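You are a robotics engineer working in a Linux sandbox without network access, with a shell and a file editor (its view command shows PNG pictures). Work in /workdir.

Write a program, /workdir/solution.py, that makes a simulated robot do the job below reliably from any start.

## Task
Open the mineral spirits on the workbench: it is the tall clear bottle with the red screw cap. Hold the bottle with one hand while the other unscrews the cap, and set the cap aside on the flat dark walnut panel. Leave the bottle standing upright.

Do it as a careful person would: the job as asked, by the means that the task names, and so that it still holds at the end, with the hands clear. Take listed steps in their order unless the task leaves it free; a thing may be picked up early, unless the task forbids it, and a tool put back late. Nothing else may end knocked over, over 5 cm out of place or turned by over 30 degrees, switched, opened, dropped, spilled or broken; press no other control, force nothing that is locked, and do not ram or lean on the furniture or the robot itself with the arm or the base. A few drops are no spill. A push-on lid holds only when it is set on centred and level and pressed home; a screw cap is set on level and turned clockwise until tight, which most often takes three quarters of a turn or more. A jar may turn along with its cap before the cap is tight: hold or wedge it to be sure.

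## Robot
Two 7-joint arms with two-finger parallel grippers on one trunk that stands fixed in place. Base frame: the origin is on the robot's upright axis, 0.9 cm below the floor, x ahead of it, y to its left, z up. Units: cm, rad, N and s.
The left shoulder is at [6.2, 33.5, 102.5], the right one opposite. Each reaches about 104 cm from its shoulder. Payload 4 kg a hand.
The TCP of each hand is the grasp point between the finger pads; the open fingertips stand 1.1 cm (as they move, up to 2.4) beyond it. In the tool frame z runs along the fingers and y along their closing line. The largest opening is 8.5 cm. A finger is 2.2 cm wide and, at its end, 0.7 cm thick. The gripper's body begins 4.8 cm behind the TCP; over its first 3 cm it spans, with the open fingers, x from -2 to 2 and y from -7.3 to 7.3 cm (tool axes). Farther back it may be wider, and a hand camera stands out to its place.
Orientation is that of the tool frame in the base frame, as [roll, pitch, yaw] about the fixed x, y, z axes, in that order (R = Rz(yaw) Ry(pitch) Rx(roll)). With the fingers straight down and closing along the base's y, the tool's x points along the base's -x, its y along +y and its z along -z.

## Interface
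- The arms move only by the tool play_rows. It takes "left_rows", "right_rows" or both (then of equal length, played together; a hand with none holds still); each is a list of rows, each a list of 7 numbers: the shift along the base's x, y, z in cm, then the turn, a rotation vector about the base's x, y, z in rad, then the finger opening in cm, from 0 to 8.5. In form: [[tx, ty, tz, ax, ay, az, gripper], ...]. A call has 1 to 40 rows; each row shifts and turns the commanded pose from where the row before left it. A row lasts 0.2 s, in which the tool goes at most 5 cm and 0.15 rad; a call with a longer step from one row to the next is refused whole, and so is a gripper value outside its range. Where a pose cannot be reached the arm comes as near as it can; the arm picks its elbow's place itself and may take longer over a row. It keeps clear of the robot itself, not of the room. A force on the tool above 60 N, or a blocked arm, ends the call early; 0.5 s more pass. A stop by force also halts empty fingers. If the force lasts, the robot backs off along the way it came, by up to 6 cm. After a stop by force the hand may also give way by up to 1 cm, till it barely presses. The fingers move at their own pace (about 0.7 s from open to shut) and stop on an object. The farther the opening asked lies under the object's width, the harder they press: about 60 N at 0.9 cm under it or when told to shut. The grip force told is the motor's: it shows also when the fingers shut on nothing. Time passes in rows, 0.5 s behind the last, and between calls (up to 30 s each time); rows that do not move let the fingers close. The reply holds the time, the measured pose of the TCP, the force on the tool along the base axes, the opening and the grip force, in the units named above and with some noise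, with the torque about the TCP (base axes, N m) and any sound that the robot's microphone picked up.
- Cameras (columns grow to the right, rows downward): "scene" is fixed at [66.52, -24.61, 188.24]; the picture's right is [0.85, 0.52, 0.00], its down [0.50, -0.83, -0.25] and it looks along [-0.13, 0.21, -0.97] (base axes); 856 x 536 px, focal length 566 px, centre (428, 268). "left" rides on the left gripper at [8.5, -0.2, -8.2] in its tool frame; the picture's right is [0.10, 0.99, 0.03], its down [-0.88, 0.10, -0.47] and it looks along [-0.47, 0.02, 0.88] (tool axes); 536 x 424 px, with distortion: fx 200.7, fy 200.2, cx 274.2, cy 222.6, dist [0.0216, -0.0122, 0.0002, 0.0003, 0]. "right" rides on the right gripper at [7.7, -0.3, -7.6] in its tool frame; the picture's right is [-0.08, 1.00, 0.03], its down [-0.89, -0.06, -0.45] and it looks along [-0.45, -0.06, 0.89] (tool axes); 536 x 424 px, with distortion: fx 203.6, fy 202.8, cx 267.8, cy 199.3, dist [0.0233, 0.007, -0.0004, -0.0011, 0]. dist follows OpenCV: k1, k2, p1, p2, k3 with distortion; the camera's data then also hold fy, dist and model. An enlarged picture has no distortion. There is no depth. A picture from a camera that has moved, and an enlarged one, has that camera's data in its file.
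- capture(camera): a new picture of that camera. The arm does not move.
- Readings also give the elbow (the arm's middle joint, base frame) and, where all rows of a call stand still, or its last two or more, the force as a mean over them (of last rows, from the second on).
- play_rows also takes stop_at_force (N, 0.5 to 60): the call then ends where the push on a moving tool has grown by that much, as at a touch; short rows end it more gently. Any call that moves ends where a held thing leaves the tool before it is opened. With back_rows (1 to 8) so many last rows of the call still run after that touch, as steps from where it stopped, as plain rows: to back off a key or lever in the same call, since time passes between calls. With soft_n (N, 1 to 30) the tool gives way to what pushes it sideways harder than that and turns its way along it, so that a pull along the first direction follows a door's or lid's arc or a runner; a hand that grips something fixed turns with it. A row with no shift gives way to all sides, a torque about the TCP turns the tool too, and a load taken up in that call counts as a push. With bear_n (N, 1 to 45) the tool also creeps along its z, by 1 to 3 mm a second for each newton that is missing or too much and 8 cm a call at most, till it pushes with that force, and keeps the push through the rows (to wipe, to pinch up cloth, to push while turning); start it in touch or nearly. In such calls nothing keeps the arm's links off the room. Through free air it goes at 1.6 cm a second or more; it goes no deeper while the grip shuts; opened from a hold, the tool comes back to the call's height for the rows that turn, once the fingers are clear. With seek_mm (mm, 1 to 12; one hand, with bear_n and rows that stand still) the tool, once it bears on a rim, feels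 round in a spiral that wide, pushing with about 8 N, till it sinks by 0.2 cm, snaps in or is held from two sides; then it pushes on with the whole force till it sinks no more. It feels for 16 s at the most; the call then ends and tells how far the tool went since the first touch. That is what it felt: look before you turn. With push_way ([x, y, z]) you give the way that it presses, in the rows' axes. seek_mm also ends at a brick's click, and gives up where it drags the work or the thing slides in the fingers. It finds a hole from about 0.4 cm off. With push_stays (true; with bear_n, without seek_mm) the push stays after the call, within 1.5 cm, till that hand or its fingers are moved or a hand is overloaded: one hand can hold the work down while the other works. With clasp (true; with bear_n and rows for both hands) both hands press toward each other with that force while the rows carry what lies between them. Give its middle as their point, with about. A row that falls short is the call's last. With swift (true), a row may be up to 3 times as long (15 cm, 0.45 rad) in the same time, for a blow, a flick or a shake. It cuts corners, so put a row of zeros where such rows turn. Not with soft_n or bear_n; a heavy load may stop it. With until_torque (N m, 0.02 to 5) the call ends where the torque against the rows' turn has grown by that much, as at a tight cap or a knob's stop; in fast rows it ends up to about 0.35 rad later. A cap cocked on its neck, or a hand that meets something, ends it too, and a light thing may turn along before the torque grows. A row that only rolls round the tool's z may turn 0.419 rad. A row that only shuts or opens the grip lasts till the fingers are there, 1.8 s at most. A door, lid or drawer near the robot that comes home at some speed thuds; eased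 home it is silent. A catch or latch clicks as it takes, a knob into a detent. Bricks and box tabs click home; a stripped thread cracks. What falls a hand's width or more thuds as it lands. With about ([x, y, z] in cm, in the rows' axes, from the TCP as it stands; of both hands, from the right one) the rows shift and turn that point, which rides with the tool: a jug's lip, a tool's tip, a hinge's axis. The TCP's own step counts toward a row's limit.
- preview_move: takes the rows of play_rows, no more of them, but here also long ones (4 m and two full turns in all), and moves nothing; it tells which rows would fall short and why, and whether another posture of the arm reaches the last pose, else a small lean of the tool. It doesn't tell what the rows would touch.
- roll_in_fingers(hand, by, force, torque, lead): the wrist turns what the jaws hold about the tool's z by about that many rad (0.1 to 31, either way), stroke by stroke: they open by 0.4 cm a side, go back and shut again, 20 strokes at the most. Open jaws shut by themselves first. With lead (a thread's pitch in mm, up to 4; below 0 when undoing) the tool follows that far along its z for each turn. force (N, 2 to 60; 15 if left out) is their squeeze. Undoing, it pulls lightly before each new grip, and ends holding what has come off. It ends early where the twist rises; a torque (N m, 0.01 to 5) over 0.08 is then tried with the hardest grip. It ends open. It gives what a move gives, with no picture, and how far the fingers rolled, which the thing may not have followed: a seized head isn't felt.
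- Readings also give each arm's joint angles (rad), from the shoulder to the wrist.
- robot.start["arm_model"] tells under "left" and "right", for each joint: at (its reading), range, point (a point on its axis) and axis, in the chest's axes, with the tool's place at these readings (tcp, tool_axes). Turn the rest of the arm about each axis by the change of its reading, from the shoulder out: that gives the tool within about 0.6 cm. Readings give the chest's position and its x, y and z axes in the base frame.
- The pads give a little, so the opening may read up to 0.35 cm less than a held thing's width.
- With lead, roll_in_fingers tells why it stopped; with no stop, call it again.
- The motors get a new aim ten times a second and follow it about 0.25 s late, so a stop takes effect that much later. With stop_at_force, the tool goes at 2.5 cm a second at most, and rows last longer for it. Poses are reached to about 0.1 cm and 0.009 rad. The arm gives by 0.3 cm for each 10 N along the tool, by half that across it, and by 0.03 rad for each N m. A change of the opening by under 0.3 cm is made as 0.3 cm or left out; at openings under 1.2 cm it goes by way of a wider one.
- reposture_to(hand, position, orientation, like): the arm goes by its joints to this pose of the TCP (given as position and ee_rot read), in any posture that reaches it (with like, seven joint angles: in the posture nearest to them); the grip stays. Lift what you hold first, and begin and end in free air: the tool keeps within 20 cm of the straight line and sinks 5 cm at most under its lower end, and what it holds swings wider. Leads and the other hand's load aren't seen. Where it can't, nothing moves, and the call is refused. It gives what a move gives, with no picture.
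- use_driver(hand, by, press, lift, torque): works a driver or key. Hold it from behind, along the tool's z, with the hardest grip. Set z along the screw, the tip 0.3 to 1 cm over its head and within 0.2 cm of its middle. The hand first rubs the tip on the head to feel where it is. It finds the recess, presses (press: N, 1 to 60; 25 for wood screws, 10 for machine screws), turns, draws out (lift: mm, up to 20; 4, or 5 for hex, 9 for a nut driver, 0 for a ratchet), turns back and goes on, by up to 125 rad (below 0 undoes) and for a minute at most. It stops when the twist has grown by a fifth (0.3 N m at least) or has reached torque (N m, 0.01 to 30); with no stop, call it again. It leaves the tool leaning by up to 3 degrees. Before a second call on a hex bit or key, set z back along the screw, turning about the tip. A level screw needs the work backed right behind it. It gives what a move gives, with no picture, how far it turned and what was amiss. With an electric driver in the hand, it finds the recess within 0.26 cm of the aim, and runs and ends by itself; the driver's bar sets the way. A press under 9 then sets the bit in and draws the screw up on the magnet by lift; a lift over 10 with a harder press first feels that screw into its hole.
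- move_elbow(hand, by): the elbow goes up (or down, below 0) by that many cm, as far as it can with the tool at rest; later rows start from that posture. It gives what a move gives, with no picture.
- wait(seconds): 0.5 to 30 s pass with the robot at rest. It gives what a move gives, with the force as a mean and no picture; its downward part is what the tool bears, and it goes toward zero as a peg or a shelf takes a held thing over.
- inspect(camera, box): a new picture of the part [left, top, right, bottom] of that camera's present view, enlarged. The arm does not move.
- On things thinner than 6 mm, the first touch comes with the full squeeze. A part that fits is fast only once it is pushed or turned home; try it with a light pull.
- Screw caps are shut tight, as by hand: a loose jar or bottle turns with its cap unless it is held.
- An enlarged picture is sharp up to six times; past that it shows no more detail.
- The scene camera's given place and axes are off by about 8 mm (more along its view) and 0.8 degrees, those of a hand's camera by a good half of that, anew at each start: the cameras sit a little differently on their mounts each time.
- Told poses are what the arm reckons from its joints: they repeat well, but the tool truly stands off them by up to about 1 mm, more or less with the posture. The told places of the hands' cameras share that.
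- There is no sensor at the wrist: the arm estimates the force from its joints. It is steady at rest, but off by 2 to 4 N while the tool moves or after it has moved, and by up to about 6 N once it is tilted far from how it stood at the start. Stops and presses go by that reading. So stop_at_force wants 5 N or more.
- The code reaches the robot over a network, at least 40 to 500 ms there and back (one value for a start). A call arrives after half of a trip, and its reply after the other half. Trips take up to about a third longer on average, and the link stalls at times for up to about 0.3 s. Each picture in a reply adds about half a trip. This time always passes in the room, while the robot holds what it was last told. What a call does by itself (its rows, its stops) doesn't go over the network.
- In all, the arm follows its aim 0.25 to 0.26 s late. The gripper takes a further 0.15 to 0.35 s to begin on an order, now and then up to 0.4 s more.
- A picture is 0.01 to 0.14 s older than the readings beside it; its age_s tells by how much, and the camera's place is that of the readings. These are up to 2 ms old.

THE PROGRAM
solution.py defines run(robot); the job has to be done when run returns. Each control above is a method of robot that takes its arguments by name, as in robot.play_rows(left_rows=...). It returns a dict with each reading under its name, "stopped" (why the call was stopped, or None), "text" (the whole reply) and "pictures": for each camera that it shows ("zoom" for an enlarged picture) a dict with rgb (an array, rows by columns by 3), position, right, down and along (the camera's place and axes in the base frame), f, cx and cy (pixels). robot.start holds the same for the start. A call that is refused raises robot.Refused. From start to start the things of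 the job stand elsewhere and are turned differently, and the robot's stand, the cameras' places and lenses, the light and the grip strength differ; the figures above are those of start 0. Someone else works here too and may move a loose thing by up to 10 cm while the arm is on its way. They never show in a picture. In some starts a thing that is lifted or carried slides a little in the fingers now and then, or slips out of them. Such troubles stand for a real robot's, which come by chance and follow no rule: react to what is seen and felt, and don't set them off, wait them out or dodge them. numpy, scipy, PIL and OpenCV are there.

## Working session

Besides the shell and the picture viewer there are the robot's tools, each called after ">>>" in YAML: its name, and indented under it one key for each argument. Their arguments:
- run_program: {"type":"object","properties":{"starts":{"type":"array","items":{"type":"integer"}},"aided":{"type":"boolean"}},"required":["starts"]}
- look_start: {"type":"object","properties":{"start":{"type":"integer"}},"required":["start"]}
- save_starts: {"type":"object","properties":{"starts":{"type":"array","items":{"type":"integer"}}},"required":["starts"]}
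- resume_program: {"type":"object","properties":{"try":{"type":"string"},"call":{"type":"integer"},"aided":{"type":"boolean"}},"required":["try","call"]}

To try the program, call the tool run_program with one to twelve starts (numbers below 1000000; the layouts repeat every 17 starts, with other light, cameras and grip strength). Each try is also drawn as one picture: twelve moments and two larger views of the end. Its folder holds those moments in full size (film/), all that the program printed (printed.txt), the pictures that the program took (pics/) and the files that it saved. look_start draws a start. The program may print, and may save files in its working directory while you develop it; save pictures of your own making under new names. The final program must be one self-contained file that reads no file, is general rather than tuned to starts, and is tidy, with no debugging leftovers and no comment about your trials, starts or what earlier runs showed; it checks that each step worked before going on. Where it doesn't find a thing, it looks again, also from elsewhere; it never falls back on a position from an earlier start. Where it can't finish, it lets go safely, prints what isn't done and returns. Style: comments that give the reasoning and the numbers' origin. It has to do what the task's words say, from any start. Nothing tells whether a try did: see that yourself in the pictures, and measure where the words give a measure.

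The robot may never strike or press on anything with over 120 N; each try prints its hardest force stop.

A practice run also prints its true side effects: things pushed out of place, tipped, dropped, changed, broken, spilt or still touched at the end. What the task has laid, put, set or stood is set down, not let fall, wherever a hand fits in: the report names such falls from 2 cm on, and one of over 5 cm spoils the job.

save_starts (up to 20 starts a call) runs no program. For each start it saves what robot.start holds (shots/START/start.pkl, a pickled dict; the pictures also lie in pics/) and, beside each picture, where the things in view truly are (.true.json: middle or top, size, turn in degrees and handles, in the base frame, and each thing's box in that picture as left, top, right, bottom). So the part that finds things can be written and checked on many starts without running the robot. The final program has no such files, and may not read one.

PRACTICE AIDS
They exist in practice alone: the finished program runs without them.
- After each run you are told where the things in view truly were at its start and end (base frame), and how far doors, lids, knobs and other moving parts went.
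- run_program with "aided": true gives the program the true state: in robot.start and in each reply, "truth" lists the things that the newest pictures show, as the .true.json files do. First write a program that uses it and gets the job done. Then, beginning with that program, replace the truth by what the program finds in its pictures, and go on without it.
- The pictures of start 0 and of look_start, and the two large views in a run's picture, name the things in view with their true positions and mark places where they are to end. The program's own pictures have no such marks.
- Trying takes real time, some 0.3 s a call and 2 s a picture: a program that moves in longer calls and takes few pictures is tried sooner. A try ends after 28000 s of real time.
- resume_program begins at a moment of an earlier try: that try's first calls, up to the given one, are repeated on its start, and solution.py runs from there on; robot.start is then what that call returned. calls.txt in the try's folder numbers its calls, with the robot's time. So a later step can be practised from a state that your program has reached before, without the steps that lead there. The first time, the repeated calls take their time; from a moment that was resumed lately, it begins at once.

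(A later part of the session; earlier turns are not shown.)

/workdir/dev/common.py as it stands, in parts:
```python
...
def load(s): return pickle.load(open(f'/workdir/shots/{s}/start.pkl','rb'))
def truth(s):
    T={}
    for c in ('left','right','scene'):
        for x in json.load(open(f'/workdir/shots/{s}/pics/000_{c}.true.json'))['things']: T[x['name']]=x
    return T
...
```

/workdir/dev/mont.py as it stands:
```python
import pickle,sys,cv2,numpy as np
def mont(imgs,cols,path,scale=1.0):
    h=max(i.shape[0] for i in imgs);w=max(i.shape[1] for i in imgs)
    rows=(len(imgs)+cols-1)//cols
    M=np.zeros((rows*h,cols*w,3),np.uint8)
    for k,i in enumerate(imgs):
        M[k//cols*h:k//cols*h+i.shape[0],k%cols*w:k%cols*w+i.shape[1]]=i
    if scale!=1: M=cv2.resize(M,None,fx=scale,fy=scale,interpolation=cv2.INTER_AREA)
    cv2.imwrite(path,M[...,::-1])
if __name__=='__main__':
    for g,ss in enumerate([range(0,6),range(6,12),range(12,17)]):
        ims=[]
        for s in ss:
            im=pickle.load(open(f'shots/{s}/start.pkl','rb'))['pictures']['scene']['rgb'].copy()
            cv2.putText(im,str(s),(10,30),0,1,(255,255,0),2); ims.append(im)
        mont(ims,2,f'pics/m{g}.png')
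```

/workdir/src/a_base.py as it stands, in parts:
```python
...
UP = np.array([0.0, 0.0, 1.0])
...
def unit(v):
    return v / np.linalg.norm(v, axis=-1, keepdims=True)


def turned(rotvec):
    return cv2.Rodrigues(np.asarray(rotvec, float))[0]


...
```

View /workdir/pics/v.png

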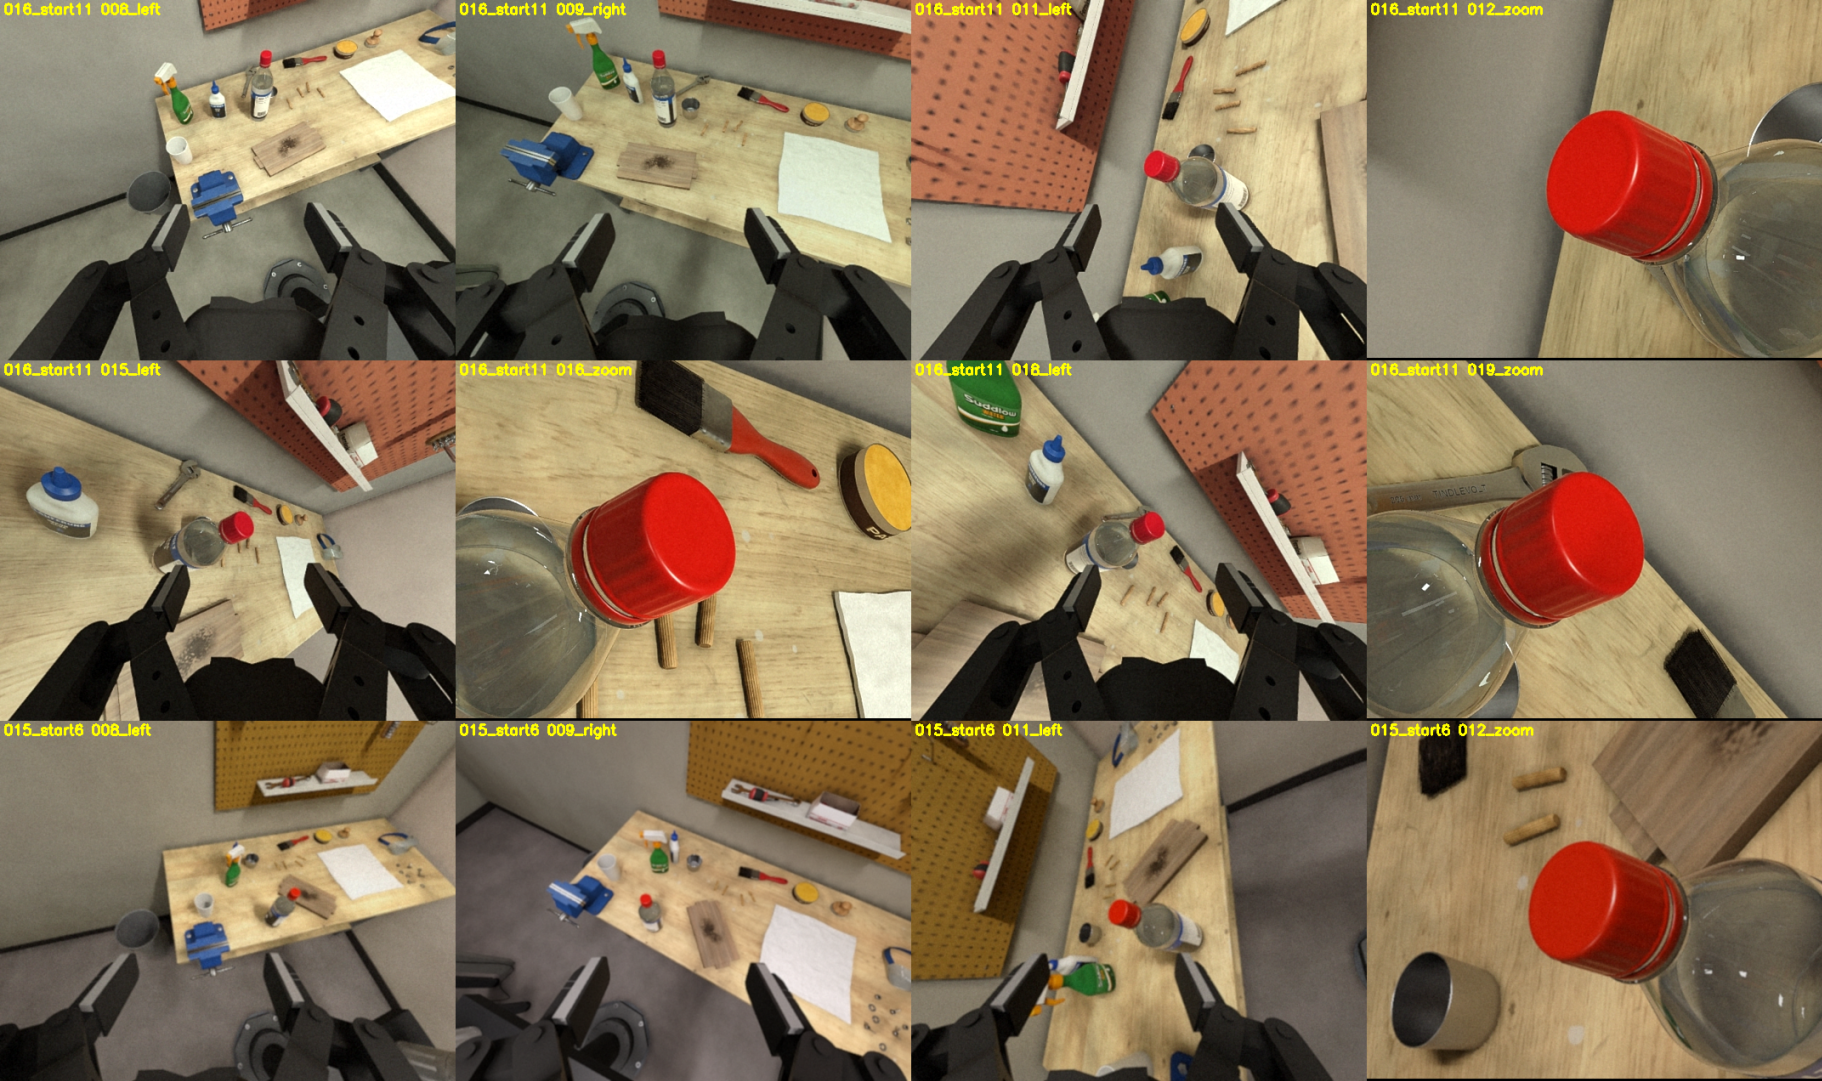

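```bash
cd /workdir; cat > src/b_see.py <<'E'
# -------------------------------------------------------------------- seeing

class View:
    """A picture with its camera; `mount` corrects the camera's told place and axes."""

    def __init__(self, picture, mount=np.zeros(6)):
        self.picture = picture
        self.rgb = np.asarray(picture["rgb"])
        told = np.array([picture["right"], picture["down"], picture["along"]]).T
        self.position = np.array(picture["position"]) + told @ mount[:3]
        self.axes = told @ turned(mount[3:])
        self.focal = np.array([picture["f"], picture.get("fy", picture["f"])])
        self.centre = np.array([picture["cx"], picture["cy"]])
        self.dist = np.array(picture.get("dist", np.zeros(5)))
        self.size = np.array(self.rgb.shape[1::-1])

    def distorted(self, flat):
        k1, k2, p1, p2, k3 = self.dist
        x, y = flat[..., 0], flat[..., 1]
        r2 = np.minimum(x * x + y * y, 4.0)     # the lens model ends at the picture's corners
        gain = 1 + r2 * (k1 + r2 * (k2 + r2 * k3))
        return np.stack([x * gain + 2 * p1 * x * y + p2 * (r2 + 2 * x * x),
                         y * gain + 2 * p2 * x * y + p1 * (r2 + 2 * y * y)], -1)

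    def project(self, points):
        local = (points - self.position) @ self.axes
        flat = np.clip(local[..., :2] / np.maximum(local[..., 2:], 1e-3), -5, 5)
        return self.distorted(flat) * self.focal + self.centre

    def rays(self, pixels):
        seen = (np.asarray(pixels, float) - self.centre) / self.focal
        flat = seen
        for _ in range(5):
            flat = flat + seen - self.distorted(flat)
        return unit(np.concatenate([flat, np.ones_like(flat[..., :1])], -1) @ self.axes.T)

    def shows(self, points):
        pixels = self.project(points)
        return ((pixels > 1) & (pixels < self.size - 1)).all(-1)

    def sample(self, image, points):
        """Values of `image` at a grid of points in the room."""
        pixels = (self.project(points) - 0.5).astype(np.float32)    # pixel k spans k to k + 1
        return cv2.remap(image, pixels, None, cv2.INTER_LINEAR, borderMode=cv2.BORDER_REPLICATE)

    def redness(self):
        """About 0.8 on the cap, under 0.35 on wood, under 0.55 on the pegboard."""
        red, green, blue = cv2.split(cv2.GaussianBlur(self.rgb.astype(np.float32), (0, 0), 0.7))
        orange = np.maximum(green - blue, 0) / 2
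        return (red - np.maximum(green, blue) - orange) / (red + 15)

    def log_colour(self):
        """Brightness and two colour ratios, as logarithms: light and colour cast only add."""
        red, green, blue = cv2.split(np.log(self.rgb.astype(np.float32) + 8))
        return cv2.merge([green, red - green, green - blue])


def red_spots(view):
    """Compact red patches, each as (ray through its middle, angular radius, roundness)."""
    spots = []
    outlines, _ = cv2.findContours((view.redness() > 0.45).astype(np.uint8),
                                   cv2.RETR_EXTERNAL, cv2.CHAIN_APPROX_NONE)
    for outline in outlines:
        hull = cv2.convexHull(outline)      # the hull closes the gaps that highlights leave
        if len(hull) < 5 or cv2.contourArea(hull) < 20:
            continue
        rays = view.rays(hull[:, 0] + 0.5)
        # Seen straight on, so that the wide lens does not stretch it.
        along = unit(rays.mean(0))
        across = unit(np.cross(along, view.axes[:, 1]))
        frame = np.c_[across, np.cross(along, across)]
        flat = (1000 * rays @ frame / (rays @ along)[:, None]).astype(np.float32)
        m = cv2.moments(flat)
        if m["m00"] < 1:
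            continue
        short, long = np.linalg.eigvalsh([[m["mu20"], m["mu11"]], [m["mu11"], m["mu02"]]])
        middle = along + frame @ [m["m10"], m["m01"]] / m["m00"] / 1000
        if short > 0.3 * long:
            spots.append((unit(middle), np.sqrt(m["m00"] / np.pi) / 1000, np.sqrt(short / long)))
    return spots


def crossing(origins, rays):
    """The point nearest to all these rays."""
    across = [np.eye(3) - np.outer(ray, ray) for ray in rays]
    return np.linalg.lstsq(sum(across), sum(a @ o for a, o in zip(across, origins)), rcond=None)[0]


def red_caps(views):
    """Middles of the round red things of a bottle cap's size that two views agree on, best first."""
    spots = [red_spots(view) for view in views]
    found = []
    for a, b in itertools.combinations(range(len(views)), 2):
        for one, other in itertools.product(spots[a], spots[b]):
            point = crossing([views[a].position, views[b].position], [one[0], other[0]])
            origins, rays, score = [], [], 0.0
            for view, candidates in zip(views, spots):
                offset = point - view.position
                for ray, angle, roundness in candidates:
                    # 2 cm covers the cameras' told errors; the outline is 2.6 to 5 cm across.
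                    if np.linalg.norm(np.cross(offset, ray)) < 2.0 and 1.3 < angle * (offset @ ray) < 2.5:
                        origins.append(view.position)
                        rays.append(ray)
                        score += roundness
                        break
            if len(rays) > 1:
                found.append((score, crossing(origins, rays)))
    caps = []
    for _, point in sorted(found, key=lambda entry: -entry[0]):
        if all(np.linalg.norm(point - known) > 3.0 for known in caps):
            caps.append(point)
    return caps


def outline_planes(view, middle):
    """Outward normals of the planes through the camera that touch the red patch at `middle`.

    They come from the local slope of the outline, so a red thing behind the cap
    spoils only its own stretch of it.
    """
    redness = cv2.GaussianBlur(view.redness(), (0, 0), 1.2)
    pixel = view.project(middle)
    reach = 2.0 * view.focal[0] / ((middle - view.position) @ view.axes[:, 2])
    rows, columns = np.indices(redness.shape)
    core = (np.hypot(columns - pixel[0], rows - pixel[1]) < reach) & (redness > 0.45)
    if core.sum() < 0.5 * reach ** 2:
        return None
    patches, _ = ndimage.label(redness > 0.66 * np.median(redness[core]))
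    patch = patches == np.bincount(patches[core & (patches > 0)]).argmax()
    outline = max(cv2.findContours(patch.astype(np.uint8), cv2.RETR_EXTERNAL,
                                   cv2.CHAIN_APPROX_NONE)[0], key=len)[:, 0].astype(float)
    outline = ndimage.gaussian_filter1d(outline, len(outline) / 120, axis=0, mode="wrap") + 0.5
    rays = view.rays(outline[np.linspace(0, len(outline), 90, endpoint=False).astype(int)])
    normals = unit(np.cross(rays, np.roll(rays, 1, axis=0)))
    return -normals * np.sign(normals @ rays.mean(0))[:, None]


def touch_error(normals, origin, top, radius):
    """How far an upright cap pokes through each of these planes (cm)."""
    rounding = 0.1 * radius     # of its upper edge
    return (normals @ (top - origin) + (radius - rounding) * np.hypot(*normals[:, :2].T)
            + rounding * (1 - normals[:, 2]))


def fit_cap(sights, top, radius, free):
    """Fits the cap's top and radius, and a further camera correction, to (view, planes) pairs.

    `free` tells how far top (3), radius and correction (6) may stray from what is given.
    Only the sides and the top count: below the cap a red band blurs its end.
    Returns them with the worst view's median error.
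    """
    sights = [(view, planes[planes[:, 2] > -0.03]) for view, planes in sights]
    given, free = np.r_[top, radius, np.zeros(6)], np.asarray(free)

    def errors(scaled):
        x = given + scaled * free
        return [touch_error(planes @ (view.axes @ turned(x[7:]) @ view.axes.T).T,
                            view.position + view.axes @ x[4:7], x[:3], x[3])
                for view, planes in sights]

    scaled = np.zeros(10)
    for tolerance in (1.0, 0.3, 0.1, 0.05):     # stray stretches of outline fade out step by step
        weights = [1 / np.sqrt(len(e) * (1 + (e / tolerance) ** 4)) for e in errors(scaled)]
        # A view as a whole is good to about 0.3 mm, as the told poses are.
        scaled = least_squares(lambda s: np.r_[np.concatenate(
            [e * w for e, w in zip(errors(s), weights)]) / 0.03, s], scaled).x
    x = given + scaled * free
    return x[:3], x[3], x[4:], max(np.median(np.abs(e)) for e in errors(scaled))


E
cat > dev/data.py <<'E'
import glob,json,cv2,numpy as np,os,re,sys
np.set_printoptions(precision=2,suppress=True,linewidth=200)
sys.path.insert(0,'/workdir/dev')
from mont import mont
def pic(f):
    c=json.load(open(f[:-3]+'json'));c['rgb']=cv2.imread(f)[...,::-1].copy();return c
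def pics(d): return [f for f in sorted(glob.glob(d+'/pics/*.png')) if '/000_' not in f]
SURV=sorted(glob.glob('/workdir/runs/01[56]_*'),key=lambda d:int(d.split('start')[1]))
def tr(d): return json.load(open(d+'/truth.json'))
def src(*names):
    ns={}
    exec(compile(''.join(open(f).read() for f in sorted(glob.glob('/workdir/src/*.py'))),'sol','exec'),ns);return ns
E
cat > dev/t_cap.py <<'E'
from data import *;globals().update(src());import time
for d in SURV:
    F=pics(d);T=tr(d);V=[View(pic(f)) for f in F[:3]];lid=T['lid'];top=np.r_[lid['centre'][:2],lid['foot_top_z'][1]]
    t=time.time();caps=red_caps(V);c=caps[0]
    Z=[View(pic(f)) for f in F if 'zoom' in f];S=[(v,outline_planes(v,c)) for v in Z]
    p,r,m,e=fit_cap(S,c+UP*1.2,1.75,[2,2,2,.5,.45,.45,.45,.008,.008,.008])
    print(d[-2:],len(caps),c-top,'fit',p-top,round(2*r,2),lid['size'][0],m[:3],m[3:]*100,round(e,3),round(time.time()-t,2))
E
cd dev; python3 t_cap.py
```

```text
t0 1 [ 0.41 -0.   -1.51] fit [-0.03  0.02  0.01] 2.93 3.2 [-0.14  0.1   0.01] [-0.09 -0.08 -0.02] 0.032 0.11
t1 1 [-0.94  0.37 -0.97] fit [ 0.03  0.05 -0.1 ] 3.54 3.7 [ 0.14 -0.25 -0.01] [ 0.16  0.12 -0.02] 0.021 0.09
t2 1 [-0.1   0.18 -1.89] fit [-0.18 -0.13 -0.03] 3.28 3.7 [ 0.14 -0.35  0.03] [0.26 0.1  0.  ] 0.027 0.09
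t3 1 [-0.41 -0.59 -1.58] fit [-0.02 -0.   -0.04] 3.17 3.6 [-0.18 -0.28  0.01] [ 0.22 -0.13  0.01] 0.03 0.09
t4 1 [-0.11  0.15 -1.51] fit [0.06 0.04 0.01] 3.17 3.3 [-0.25 -0.53  0.  ] [ 0.31 -0.18 -0.02] 0.019 0.09
t5 1 [-0.31  0.14 -0.97] fit [ 0.18 -0.03 -0.06] 3.34 3.5 [-0.28 -0.54 -0.01] [ 0.33 -0.2  -0.05] 0.045 0.09
t6 1 [-0.06 -0.16 -2.  ] fit [-0.02  0.05  0.01] 3.02 3.2 [0.37 0.02 0.03] [-0.    0.24 -0.03] 0.024 0.09
t7 1 [-0.08 -0.14 -1.7 ] fit [ 0.05 -0.08 -0.02] 3.02 3.3 [-0.07  0.14  0.01] [-0.08 -0.04 -0.01] 0.031 0.09
t8 1 [-0.49 -0.52 -1.14] fit [-0.01 -0.19  0.11] 3.1 3.3 [0.02 0.31 0.01] [-0.23  0.02 -0.03] 0.029 0.09
t9 2 [-0.28  1.33 -2.99] fit [ 0.02  0.02 -0.07] 2.94 3.2 [-0.31  0.07  0.03] [-0.07 -0.19 -0.02] 0.028 0.09
10 1 [-0.23 -0.43 -0.9 ] fit [0.05 0.01 0.01] 3.02 3.2 [ 0.05  0.19 -0.  ] [-0.11  0.05 -0.02] 0.019 0.09
11 1 [-0.69  0.34 -0.97] fit [-0.04  0.   -0.2 ] 3.32 3.6 [0.05 0.12 0.01] [-0.05  0.05  0.01] 0.017 0.09
12 1 [-0.34  0.24 -0.26] fit [ 0.11 -0.03 -0.04] 3.24 3.5 [-0.32  0.41 -0.01] [-0.26 -0.21 -0.03] 0.029 0.09
13 1 [-0.2   0.19 -1.13] fit [-0.03  0.07  0.01] 3.11 3.3 [-0.18 -0.3   0.03] [ 0.18 -0.09 -0.03] 0.022 0.09
14 1 [ 0.15  0.63 -0.75] fit [-0.02 -0.04  0.06] 2.83 3.2 [ 0.29 -0.06  0.01] [ 0.02  0.17 -0.02] 0.055 0.09
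15 2 [ 0.02  0.38 -1.52] fit [-0.12  0.05  0.04] 3.05 3.4 [0.  0.4 0. ] [-0.28  0.   -0.  ] 0.02 0.09
16 1 [-0.14  0.33 -0.86] fit [-0.08  0.05 -0.05] 3.4 3.6 [ 0.05 -0.18  0.01] [ 0.1   0.05 -0.02] 0.014 0.09
```

```bash
cd /workdir && ls && ls src dev && cat src/a_base.py
```

```text
dev
pics
runs
shots
solution.py
src
start0
dev:
common.py
data.py
kin.py
mont.py
p_turn.py
probe_base.py
show.py
t_cap.py

src:
a_base.py
b_see.py
d_rig.py
import itertools

import cv2
import numpy as np
from scipy import ndimage
from scipy.optimize import least_squares
from scipy.spatial import cKDTree
from scipy.spatial.transform import Rotation

UP = np.array([0.0, 0.0, 1.0])
HANDS = ("left", "right")
SIDE = {"left": 1.0, "right": -1.0}
WIDE = 8.5          # the gripper's largest opening


class Failed(Exception):
    """A step did not work, and trying it again will not help."""


class Moved(Exception):
    """A thing is not where it was last seen: look again and plan anew."""


# ------------------------------------------------------------------ geometry

def unit(v):
    return v / np.linalg.norm(v, axis=-1, keepdims=True)


def turned(rotvec):
    return cv2.Rodrigues(np.asarray(rotvec, float))[0]


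def turn_between(start, goal):
    return Rotation.from_matrix(goal @ start.T).as_rotvec()


def heading(azimuth):
    return np.array([np.cos(azimuth), np.sin(azimuth), 0.0])


def hand_axes(azimuth, pitch, roll=0.0):
    """Tool axes: fingers toward `azimuth` and `pitch` below level, camera on top."""
    z = heading(azimuth) * np.cos(pitch) - UP * np.sin(pitch)
    y = heading(azimuth - np.pi / 2)
    return np.c_[np.cross(y, z), y, z] @ turned(UP * roll)


class Arm:
    """Kinematics of one arm, from the model in robot.start."""

    # Elbow up and all rolling joints mid-range: the camera is then on top.
    EASY = np.array([0.4, 0.3, 0.0, 1.7, 0.0, 0.0, 0.0])

    def __init__(self, start, hand):
        model = start["arm_model"][hand]
        axes, origin = np.array(start["chest axes"]), np.array(start["chest position"])
        self.at, self.range = np.array(model["at"]), np.array(model["range"])
        self.points = np.array(model["point"]) @ axes + origin
        self.axes = unit(np.array(model["axis"]) @ axes)
        self.tcp = np.array(model["tcp"]) @ axes + origin
        self.tool = (np.array(model["tool_axes"]) @ axes).T
        shoulder, elbow, wrist = self.points[[1, 3, 5]]
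        self.shoulder = np.r_[self.points[0, :2], shoulder[2]]
        self.length = np.linalg.norm(elbow - shoulder) + np.linalg.norm(wrist - elbow)
        self.hand_length = np.linalg.norm(self.tcp - wrist)

    def forward(self, joints):
        rot, shift, points, axes = np.eye(3), np.zeros(3), [], []
        for point, axis, angle in zip(self.points, self.axes, joints - self.at):
            points.append(rot @ point + shift)
            axes.append(rot @ axis)
            step = turned(axes[-1] * angle)
            rot, shift = step @ rot, step @ (shift - points[-1]) + points[-1]
        return rot @ self.tcp + shift, rot @ self.tool, np.array(points), np.array(axes)

    def posture(self, place, rot):
        """Joint angles near EASY for this pose, by damped least squares."""
        joints = self.EASY.copy()
        for _ in range(60):
            tcp, tool, points, axes = self.forward(joints)
            miss = np.r_[(place - tcp) / self.hand_length, turn_between(tool, rot)]
            if np.linalg.norm(miss) < 1e-3:
                break
            jac = np.c_[np.cross(axes, tcp - points) / self.hand_length, axes].T
            step = jac.T @ np.linalg.solve(jac @ jac.T + 0.003 * np.eye(6), miss)
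            joints = np.clip(joints + step * min(1.0, 0.3 / np.abs(step).max()), *self.range.T)
        return joints

    def azimuth_to(self, place):
        return np.arctan2(place[1] - self.shoulder[1], place[0] - self.shoulder[0])

    def reaches(self, place, rot):
        """Whether the elbow stays off both its ends (fully bent, the wrist is 24 cm out)."""
        span = np.linalg.norm(place - rot[:, 2] * self.hand_length - self.shoulder)
        return 28.0 < span < self.length - 0.8
```

```bash
cd /workdir && cat src/b_see.py src/d_rig.py
```

```text
# -------------------------------------------------------------------- seeing

class View:
    """A picture with its camera; `mount` corrects the camera's told place and axes."""

    def __init__(self, picture, mount=np.zeros(6)):
        self.picture = picture
        self.rgb = np.asarray(picture["rgb"])
        told = np.array([picture["right"], picture["down"], picture["along"]]).T
        self.position = np.array(picture["position"]) + told @ mount[:3]
        self.axes = told @ turned(mount[3:])
        self.focal = np.array([picture["f"], picture.get("fy", picture["f"])])
        self.centre = np.array([picture["cx"], picture["cy"]])
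        self.dist = np.array(picture.get("dist", np.zeros(5)))
        self.size = np.array(self.rgb.shape[1::-1])

    def distorted(self, flat):
        k1, k2, p1, p2, k3 = self.dist
        x, y = flat[..., 0], flat[..., 1]
        r2 = np.minimum(x * x + y * y, 4.0)     # the lens model ends at the picture's corners
        gain = 1 + r2 * (k1 + r2 * (k2 + r2 * k3))
        return np.stack([x * gain + 2 * p1 * x * y + p2 * (r2 + 2 * x * x),
                         y * gain + 2 * p2 * x * y + p1 * (r2 + 2 * y * y)], -1)

    def project(self, points):
        local = (points - self.position) @ self.axes
        flat = np.clip(local[..., :2] / np.maximum(local[..., 2:], 1e-3), -5, 5)
        return self.distorted(flat) * self.focal + self.centre

    def rays(self, pixels):
        seen = (np.asarray(pixels, float) - self.centre) / self.focal
        flat = seen
        for _ in range(5):
            flat = flat + seen - self.distorted(flat)
        return unit(np.concatenate([flat, np.ones_like(flat[..., :1])], -1) @ self.axes.T)

    def shows(self, points):
        pixels = self.project(points)
        return ((pixels > 1) & (pixels < self.size - 1)).all(-1)

    def sample(self, image, points):
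        """Values of `image` at a grid of points in the room."""
        pixels = (self.project(points) - 0.5).astype(np.float32)    # pixel k spans k to k + 1
        return cv2.remap(image, pixels, None, cv2.INTER_LINEAR, borderMode=cv2.BORDER_REPLICATE)

    def redness(self):
        """About 0.8 on the cap, under 0.35 on wood, under 0.55 on the pegboard."""
        red, green, blue = cv2.split(cv2.GaussianBlur(self.rgb.astype(np.float32), (0, 0), 0.7))
        orange = np.maximum(green - blue, 0) / 2
        return (red - np.maximum(green, blue) - orange) / (red + 15)

    def log_colour(self):
        """Brightness and two colour ratios, as logarithms: light and colour cast only add."""
        red, green, blue = cv2.split(np.log(self.rgb.astype(np.float32) + 8))
        return cv2.merge([green, red - green, green - blue])


def red_spots(view):
    """Compact red patches, each as (ray through its middle, angular radius, roundness)."""
    spots = []
    outlines, _ = cv2.findContours((view.redness() > 0.45).astype(np.uint8),
                                   cv2.RETR_EXTERNAL, cv2.CHAIN_APPROX_NONE)
    for outline in outlines:
        hull = cv2.convexHull(outline)      # the hull closes the gaps that highlights leave
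        if len(hull) < 5 or cv2.contourArea(hull) < 20:
            continue
        rays = view.rays(hull[:, 0] + 0.5)
        # Seen straight on, so that the wide lens does not stretch it.
        along = unit(rays.mean(0))
        across = unit(np.cross(along, view.axes[:, 1]))
        frame = np.c_[across, np.cross(along, across)]
        flat = (1000 * rays @ frame / (rays @ along)[:, None]).astype(np.float32)
        m = cv2.moments(flat)
        if m["m00"] < 1:
            continue
        short, long = np.linalg.eigvalsh([[m["mu20"], m["mu11"]], [m["mu11"], m["mu02"]]])
        middle = along + frame @ [m["m10"], m["m01"]] / m["m00"] / 1000
        if short > 0.3 * long:
            spots.append((unit(middle), np.sqrt(m["m00"] / np.pi) / 1000, np.sqrt(short / long)))
    return spots


def crossing(origins, rays):
    """The point nearest to all these rays."""
    across = [np.eye(3) - np.outer(ray, ray) for ray in rays]
    return np.linalg.lstsq(sum(across), sum(a @ o for a, o in zip(across, origins)), rcond=None)[0]


def red_caps(views):
    """Middles of the round red things of a bottle cap's size that two views agree on, best first."""
    spots = [red_spots(view) for view in views]
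    found = []
    for a, b in itertools.combinations(range(len(views)), 2):
        for one, other in itertools.product(spots[a], spots[b]):
            point = crossing([views[a].position, views[b].position], [one[0], other[0]])
            origins, rays, score = [], [], 0.0
            for view, candidates in zip(views, spots):
                offset = point - view.position
                for ray, angle, roundness in candidates:
                    # 2 cm covers the cameras' told errors; the outline is 2.6 to 5 cm across.
                    if np.linalg.norm(np.cross(offset, ray)) < 2.0 and 1.3 < angle * (offset @ ray) < 2.5:
                        origins.append(view.position)
                        rays.append(ray)
                        score += roundness
                        break
            if len(rays) > 1:
                found.append((score, crossing(origins, rays)))
    caps = []
    for _, point in sorted(found, key=lambda entry: -entry[0]):
        if all(np.linalg.norm(point - known) > 3.0 for known in caps):
            caps.append(point)
    return caps


def outline_planes(view, middle):
    """Outward normals of the planes through the camera that touch the red patch at `middle`.

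    They come from the local slope of the outline, so a red thing behind the cap
    spoils only its own stretch of it.
    """
    redness = cv2.GaussianBlur(view.redness(), (0, 0), 1.2)
    pixel = view.project(middle)
    reach = 2.0 * view.focal[0] / ((middle - view.position) @ view.axes[:, 2])
    rows, columns = np.indices(redness.shape)
    core = (np.hypot(columns - pixel[0], rows - pixel[1]) < reach) & (redness > 0.45)
    if core.sum() < 0.5 * reach ** 2:
        return None
    patches, _ = ndimage.label(redness > 0.66 * np.median(redness[core]))
    patch = patches == np.bincount(patches[core & (patches > 0)]).argmax()
    outline = max(cv2.findContours(patch.astype(np.uint8), cv2.RETR_EXTERNAL,
                                   cv2.CHAIN_APPROX_NONE)[0], key=len)[:, 0].astype(float)
    outline = ndimage.gaussian_filter1d(outline, len(outline) / 120, axis=0, mode="wrap") + 0.5
    rays = view.rays(outline[np.linspace(0, len(outline), 90, endpoint=False).astype(int)])
    normals = unit(np.cross(rays, np.roll(rays, 1, axis=0)))
    return -normals * np.sign(normals @ rays.mean(0))[:, None]


def touch_error(normals, origin, top, radius):
    """How far an upright cap pokes through each of these planes (cm)."""
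    rounding = 0.1 * radius     # of its upper edge
    return (normals @ (top - origin) + (radius - rounding) * np.hypot(*normals[:, :2].T)
            + rounding * (1 - normals[:, 2]))


def fit_cap(sights, top, radius, free):
    """Fits the cap's top and radius, and a further camera correction, to (view, planes) pairs.

    `free` tells how far top (3), radius and correction (6) may stray from what is given.
    Only the sides and the top count: below the cap a red band blurs its end.
    Returns them with the worst view's median error.
    """
    sights = [(view, planes[planes[:, 2] > -0.03]) for view, planes in sights]
    given, free = np.r_[top, radius, np.zeros(6)], np.asarray(free)

    def errors(scaled):
        x = given + scaled * free
        return [touch_error(planes @ (view.axes @ turned(x[7:]) @ view.axes.T).T,
                            view.position + view.axes @ x[4:7], x[:3], x[3])
                for view, planes in sights]

    scaled = np.zeros(10)
    for tolerance in (1.0, 0.3, 0.1, 0.05):     # stray stretches of outline fade out step by step
        weights = [1 / np.sqrt(len(e) * (1 + (e / tolerance) ** 4)) for e in errors(scaled)]
        # A view as a whole is good to about 0.3 mm, as the told poses are.
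        scaled = least_squares(lambda s: np.r_[np.concatenate(
            [e * w for e, w in zip(errors(s), weights)]) / 0.03, s], scaled).x
    x = given + scaled * free
    return x[:3], x[3], x[4:], max(np.median(np.abs(e)) for e in errors(scaled))


# -------------------------------------------------------------------- motion

class Rig:
    """Absolute moves on top of the robot's relative rows, and its cameras."""

    def __init__(self, robot):
        self.robot = robot
        self.readings = dict(robot.start)
        self.arm = {hand: Arm(robot.start, hand) for hand in HANDS}
        # Rows add to the commanded pose, not to the measured one, so it is tracked here.
        self.aim = {hand: self.pose(hand) for hand in HANDS}
        self.asked = {hand: WIDE for hand in HANDS}
        # Error of each hand camera on its bracket (shift and turn, in its own axes).
        self.mount = {camera: np.zeros(6) for camera in HANDS + ("scene",)}

    def pose(self, hand):
        return (np.array(self.readings[hand + "_position"]),
                Rotation.from_euler("xyz", self.readings[hand + "_ee_rot"]).as_matrix())

    def opening(self, hand):
        return self.readings[hand + "_opening"]

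    def squeeze(self, hand):
        return self.readings[hand + "_finger_force"]

    def follow(self, hand, poses, **options):
        """One row for each pose. Returns why the robot stopped early, or None."""
        for first in range(0, len(poses), 40):
            rows = []
            for place, rot in poses[first:first + 40]:
                before = self.aim[hand]
                rows.append(np.r_[place - before[0], turn_between(before[1], rot),
                                  self.asked[hand]].tolist())
                self.aim[hand] = (place, rot)
            reply = self.robot.play_rows(**{hand + "_rows": rows}, **options)
            self.readings.update(reply)
            if reply["stopped"] or "out of reach" in reply["text"]:
                self.aim[hand] = self.pose(hand)
                return reply["stopped"] or "out of reach"
        return None

    def line(self, hand, place, rot=None, step=3.0):
        """Poses on the straight way there, in steps well inside a row's 5 cm and 0.15 rad."""
        start, start_rot = self.aim[hand]
        turn = np.zeros(3) if rot is None else turn_between(start_rot, rot)
        count = int(max(np.linalg.norm(place - start) / step, np.linalg.norm(turn) / 0.11)) + 1
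        return [(start + (place - start) * k / count, turned(turn * k / count) @ start_rot)
                for k in range(1, count + 1)]

    def move(self, hand, place, rot=None, step=3.0):
        """A move through free air, which has to arrive."""
        why = self.follow(hand, self.line(hand, place, rot, step))
        if why:
            raise Failed(f"the {hand} hand did not get there: {why}")

    def fingers(self, hand, opening):
        self.asked[hand] = float(np.clip(opening, 0.0, WIDE))
        return self.follow(hand, [self.aim[hand]])

    def reposture(self, hand, place, rot):
        """Goes by the joints into the easy posture. Returns whether the robot found a way."""
        try:
            reply = self.robot.reposture_to(
                hand=hand, position=place.tolist(),
                orientation=Rotation.from_matrix(rot).as_euler("xyz").tolist(),
                like=self.arm[hand].posture(place, rot).tolist())
        except self.robot.Refused:
            return False
        self.readings.update(reply)
        self.aim[hand] = self.pose(hand)
        return not reply["stopped"]
```

```bash
cd /workdir && cat dev/data.py dev/t_cap.py dev/show.py; cat solution.py | tail -80
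```

```text
import glob,json,cv2,numpy as np,os,re,sys
np.set_printoptions(precision=2,suppress=True,linewidth=200)
sys.path.insert(0,'/workdir/dev')
from mont import mont
def pic(f):
    c=json.load(open(f[:-3]+'json'));c['rgb']=cv2.imread(f)[...,::-1].copy();return c
def pics(d): return [f for f in sorted(glob.glob(d+'/pics/*.png')) if '/000_' not in f]
SURV=sorted(glob.glob('/workdir/runs/01[56]_*'),key=lambda d:int(d.split('start')[1]))
def tr(d): return json.load(open(d+'/truth.json'))
def src(*names):
    ns={}
    exec(compile(''.join(open(f).read() for f in sorted(glob.glob('/workdir/src/*.py'))),'sol','exec'),ns);return ns
from data import *;globals().update(src());import time
for d in SURV:
    F=pics(d);T=tr(d);V=[View(pic(f)) for f in F[:3]];lid=T['lid'];top=np.r_[lid['centre'][:2],lid['foot_top_z'][1]]
    t=time.time();caps=red_caps(V);c=caps[0]
    Z=[View(pic(f)) for f in F if 'zoom' in f];S=[(v,outline_planes(v,c)) for v in Z]
    p,r,m,e=fit_cap(S,c+UP*1.2,1.75,[2,2,2,.5,.45,.45,.45,.008,.008,.008])
    print(d[-2:],len(caps),c-top,'fit',p-top,round(2*r,2),lid['size'][0],m[:3],m[3:]*100,round(e,3),round(time.time()-t,2))
import sys,cv2,glob,os
sys.path.insert(0,'/workdir/dev')
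from mont import mont
cols=int(sys.argv[1]);sc=float(sys.argv[2]);ims=[]
for f in sys.argv[3:]:
    im=cv2.imread(f)[...,::-1].copy();p=f.split('/');cv2.putText(im,(p[1] if len(p)>2 else '')+' '+p[-1][:-4],(4,16),0,.55,(255,255,0),2);ims.append(im)
mont(ims,cols,'/workdir/pics/v.png',sc)
        return (np.array(self.readings[hand + "_position"]),
                Rotation.from_euler("xyz", self.readings[hand + "_ee_rot"]).as_matrix())

    def opening(self, hand):
        return self.readings[hand + "_opening"]

    def squeeze(self, hand):
        return self.readings[hand + "_finger_force"]

    def follow(self, hand, poses, **options):
        """One row for each pose. Returns why the robot stopped early, or None."""
        for first in range(0, len(poses), 40):
            rows = []
            for place, rot in poses[first:first + 40]:
                before = self.aim[hand]
                rows.append(np.r_[place - before[0], turn_between(before[1], rot),
                                  self.asked[hand]].tolist())
                self.aim[hand] = (place, rot)
            reply = self.robot.play_rows(**{hand + "_rows": rows}, **options)
            self.readings.update(reply)
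            if reply["stopped"] or "out of reach" in reply["text"]:
                self.aim[hand] = self.pose(hand)
                return reply["stopped"] or "out of reach"
        return None

    def line(self, hand, place, rot=None, step=3.0):
        """Poses on the straight way there, in steps well inside a row's 5 cm and 0.15 rad."""
        start, start_rot = self.aim[hand]
        turn = np.zeros(3) if rot is None else turn_between(start_rot, rot)
        count = int(max(np.linalg.norm(place - start) / step, np.linalg.norm(turn) / 0.11)) + 1
        return [(start + (place - start) * k / count, turned(turn * k / count) @ start_rot)
                for k in range(1, count + 1)]

    def move(self, hand, place, rot=None, step=3.0):
        """A move through free air, which has to arrive."""
        why = self.follow(hand, self.line(hand, place, rot, step))
        if why:
            raise Failed(f"the {hand} hand did not get there: {why}")

    def fingers(self, hand, opening):
        self.asked[hand] = float(np.clip(opening, 0.0, WIDE))
        return self.follow(hand, [self.aim[hand]])

    def reposture(self, hand, place, rot):
        """Goes by the joints into the easy posture. Returns whether the robot found a way."""
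        try:
            reply = self.robot.reposture_to(
                hand=hand, position=place.tolist(),
                orientation=Rotation.from_matrix(rot).as_euler("xyz").tolist(),
                like=self.arm[hand].posture(place, rot).tolist())
        except self.robot.Refused:
            return False
        self.readings.update(reply)
        self.aim[hand] = self.pose(hand)
        return not reply["stopped"]


import json
def run(robot):
    g=Rig(robot);T={}
    print('q0',robot.start['left_joint angles'][0],robot.start['right_joint angles'][0])
    for h in HANDS:
        p=g.aim[h][0]
        if p[2]<127: print(g.follow(h,g.line(h,np.r_[p[:2],127.])),end=' ')
    for h in HANDS:
        print(g.reposture(h,np.array([50,24*SIDE[h],136.]),hand_axes(-.35*SIDE[h],.7)),np.round(g.readings[h+'_joint angles'],1),end=' ')
    for c in ('scene','left','right'):
        r=robot.capture(camera=c);T.update({x['name']:x for x in r['truth']})
    b=T['mineral spirits'];cap=np.r_[b['centre'][:2],b['foot_top_z'][1]]
    h='left';az=g.arm[h].azimuth_to(cap)
    for da,ro in ((-.35,.9),(-.35,-.9),(.35,-.9),(.35,.9),(0,0)):
        for pitch in np.arange(.6,0,-.05):
            R=hand_axes(az+da,pitch,ro);p=cap-R[:,2]*10
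            if g.arm[h].reaches(p,R): break
        w=g.follow(h,g.line(h,p,R))
        if w: print(w)
        r=robot.capture(camera=h);c=r['pictures'][h];T.update({x['name']:x for x in r['truth']})
        d=cap-c['position'];z=d@c['along'];u=c['cx']+c['f']*(d@c['right'])/z;v=c['cy']+c['f']*(d@c['down'])/z
        robot.inspect(camera=h,box=[int(u-57),int(v-45),int(u+57),int(v+45)])
    json.dump(T,open('truth.json','w'))
```

```bash
cd /workdir && ls runs | tail -20; ls runs/015_*start0/ runs/015_*start0/pics; python3 -c "
import sys;sys.path.insert(0,'dev')
from data import *
T=tr(SURV[0])
for k,v in T.items(): print(k,v)
"; python3 dev/show.py 3 0.75 $(for s in 0 3; do d=$(ls -d runs/015_*start$s); ls $d/pics/*.png | grep -v /000_ | head -3; done)
```

```text
012_start1
013_start1
014_start1
015_start0
015_start1
015_start2
015_start3
015_start4
015_start5
015_start6
015_start7
015_start8
016_start10
016_start11
016_start12
016_start13
016_start14
016_start15
016_start16
016_start9
runs/015_start0/:
calls.txt
film
film.png
pics
printed.txt
solution.py
truth.json

runs/015_start0/pics:
000_left.json
000_left.png
000_right.json
000_right.png
000_scene.json
000_scene.png
007_scene.json
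007_scene.png
008_left.json
008_left.png
009_right.json
009_right.png
011_left.json
011_left.png
012_zoom.json
012_zoom.png
015_left.json
015_left.png
016_zoom.json
016_zoom.png
018_left.json
018_left.png
019_zoom.json
019_zoom.png
022_left.json
022_left.png
023_zoom.json
023_zoom.png
025_left.json
025_left.png
026_zoom.json
026_zoom.png
mineral spirits {'name': 'mineral spirits', 'centre': [64.7, 6.3, 94.5], 'size': [7.1, 7.1, 22.7], 'yaw': -117.0, 'tilt': 0, 'foot_top_z': [83.2, 105.9]}
walnut back panel {'name': 'walnut back panel', 'centre': [75.7, -23.6, 84.1], 'size': [13.1, 26.2, 1.8], 'yaw': -14.0, 'tilt': 0, 'foot_top_z': [83.2, 85.0]}
lid {'name': 'lid', 'centre': [64.7, 6.3, 105.3], 'size': [3.2, 3.2, 2.1], 'yaw': -33.0, 'tilt': 0, 'foot_top_z': [104.3, 106.3]}
vice jaw {'name': 'vice jaw', 'centre': [57.4, 26.2, 89.8], 'moves': 'slides', 'axis': [-1.0, -0.08, 0.0], 'now': 0.0, 'shut_open': [0.0, 7.5]}
vice screw bar {'name': 'vice screw bar', 'centre': [50.5, 25.6, 87.5], 'handles': [[50.3, 25.6, 87.5]], 'moves': 'turns', 'axis': [-1.0, -0.08, 0.0], 'pivot': [52.0, 25.7, 87.5], 'now': 0.0, 'shut_open': [0.0, 200.0]}
brush cup {'name': 'brush cup', 'centre': [86.0, 23.3, 87.7], 'size': [6.6, 6.5, 9.1], 'yaw': -43.0, 'tilt': 0, 'foot_top_z': [83.2, 92.3]}
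```

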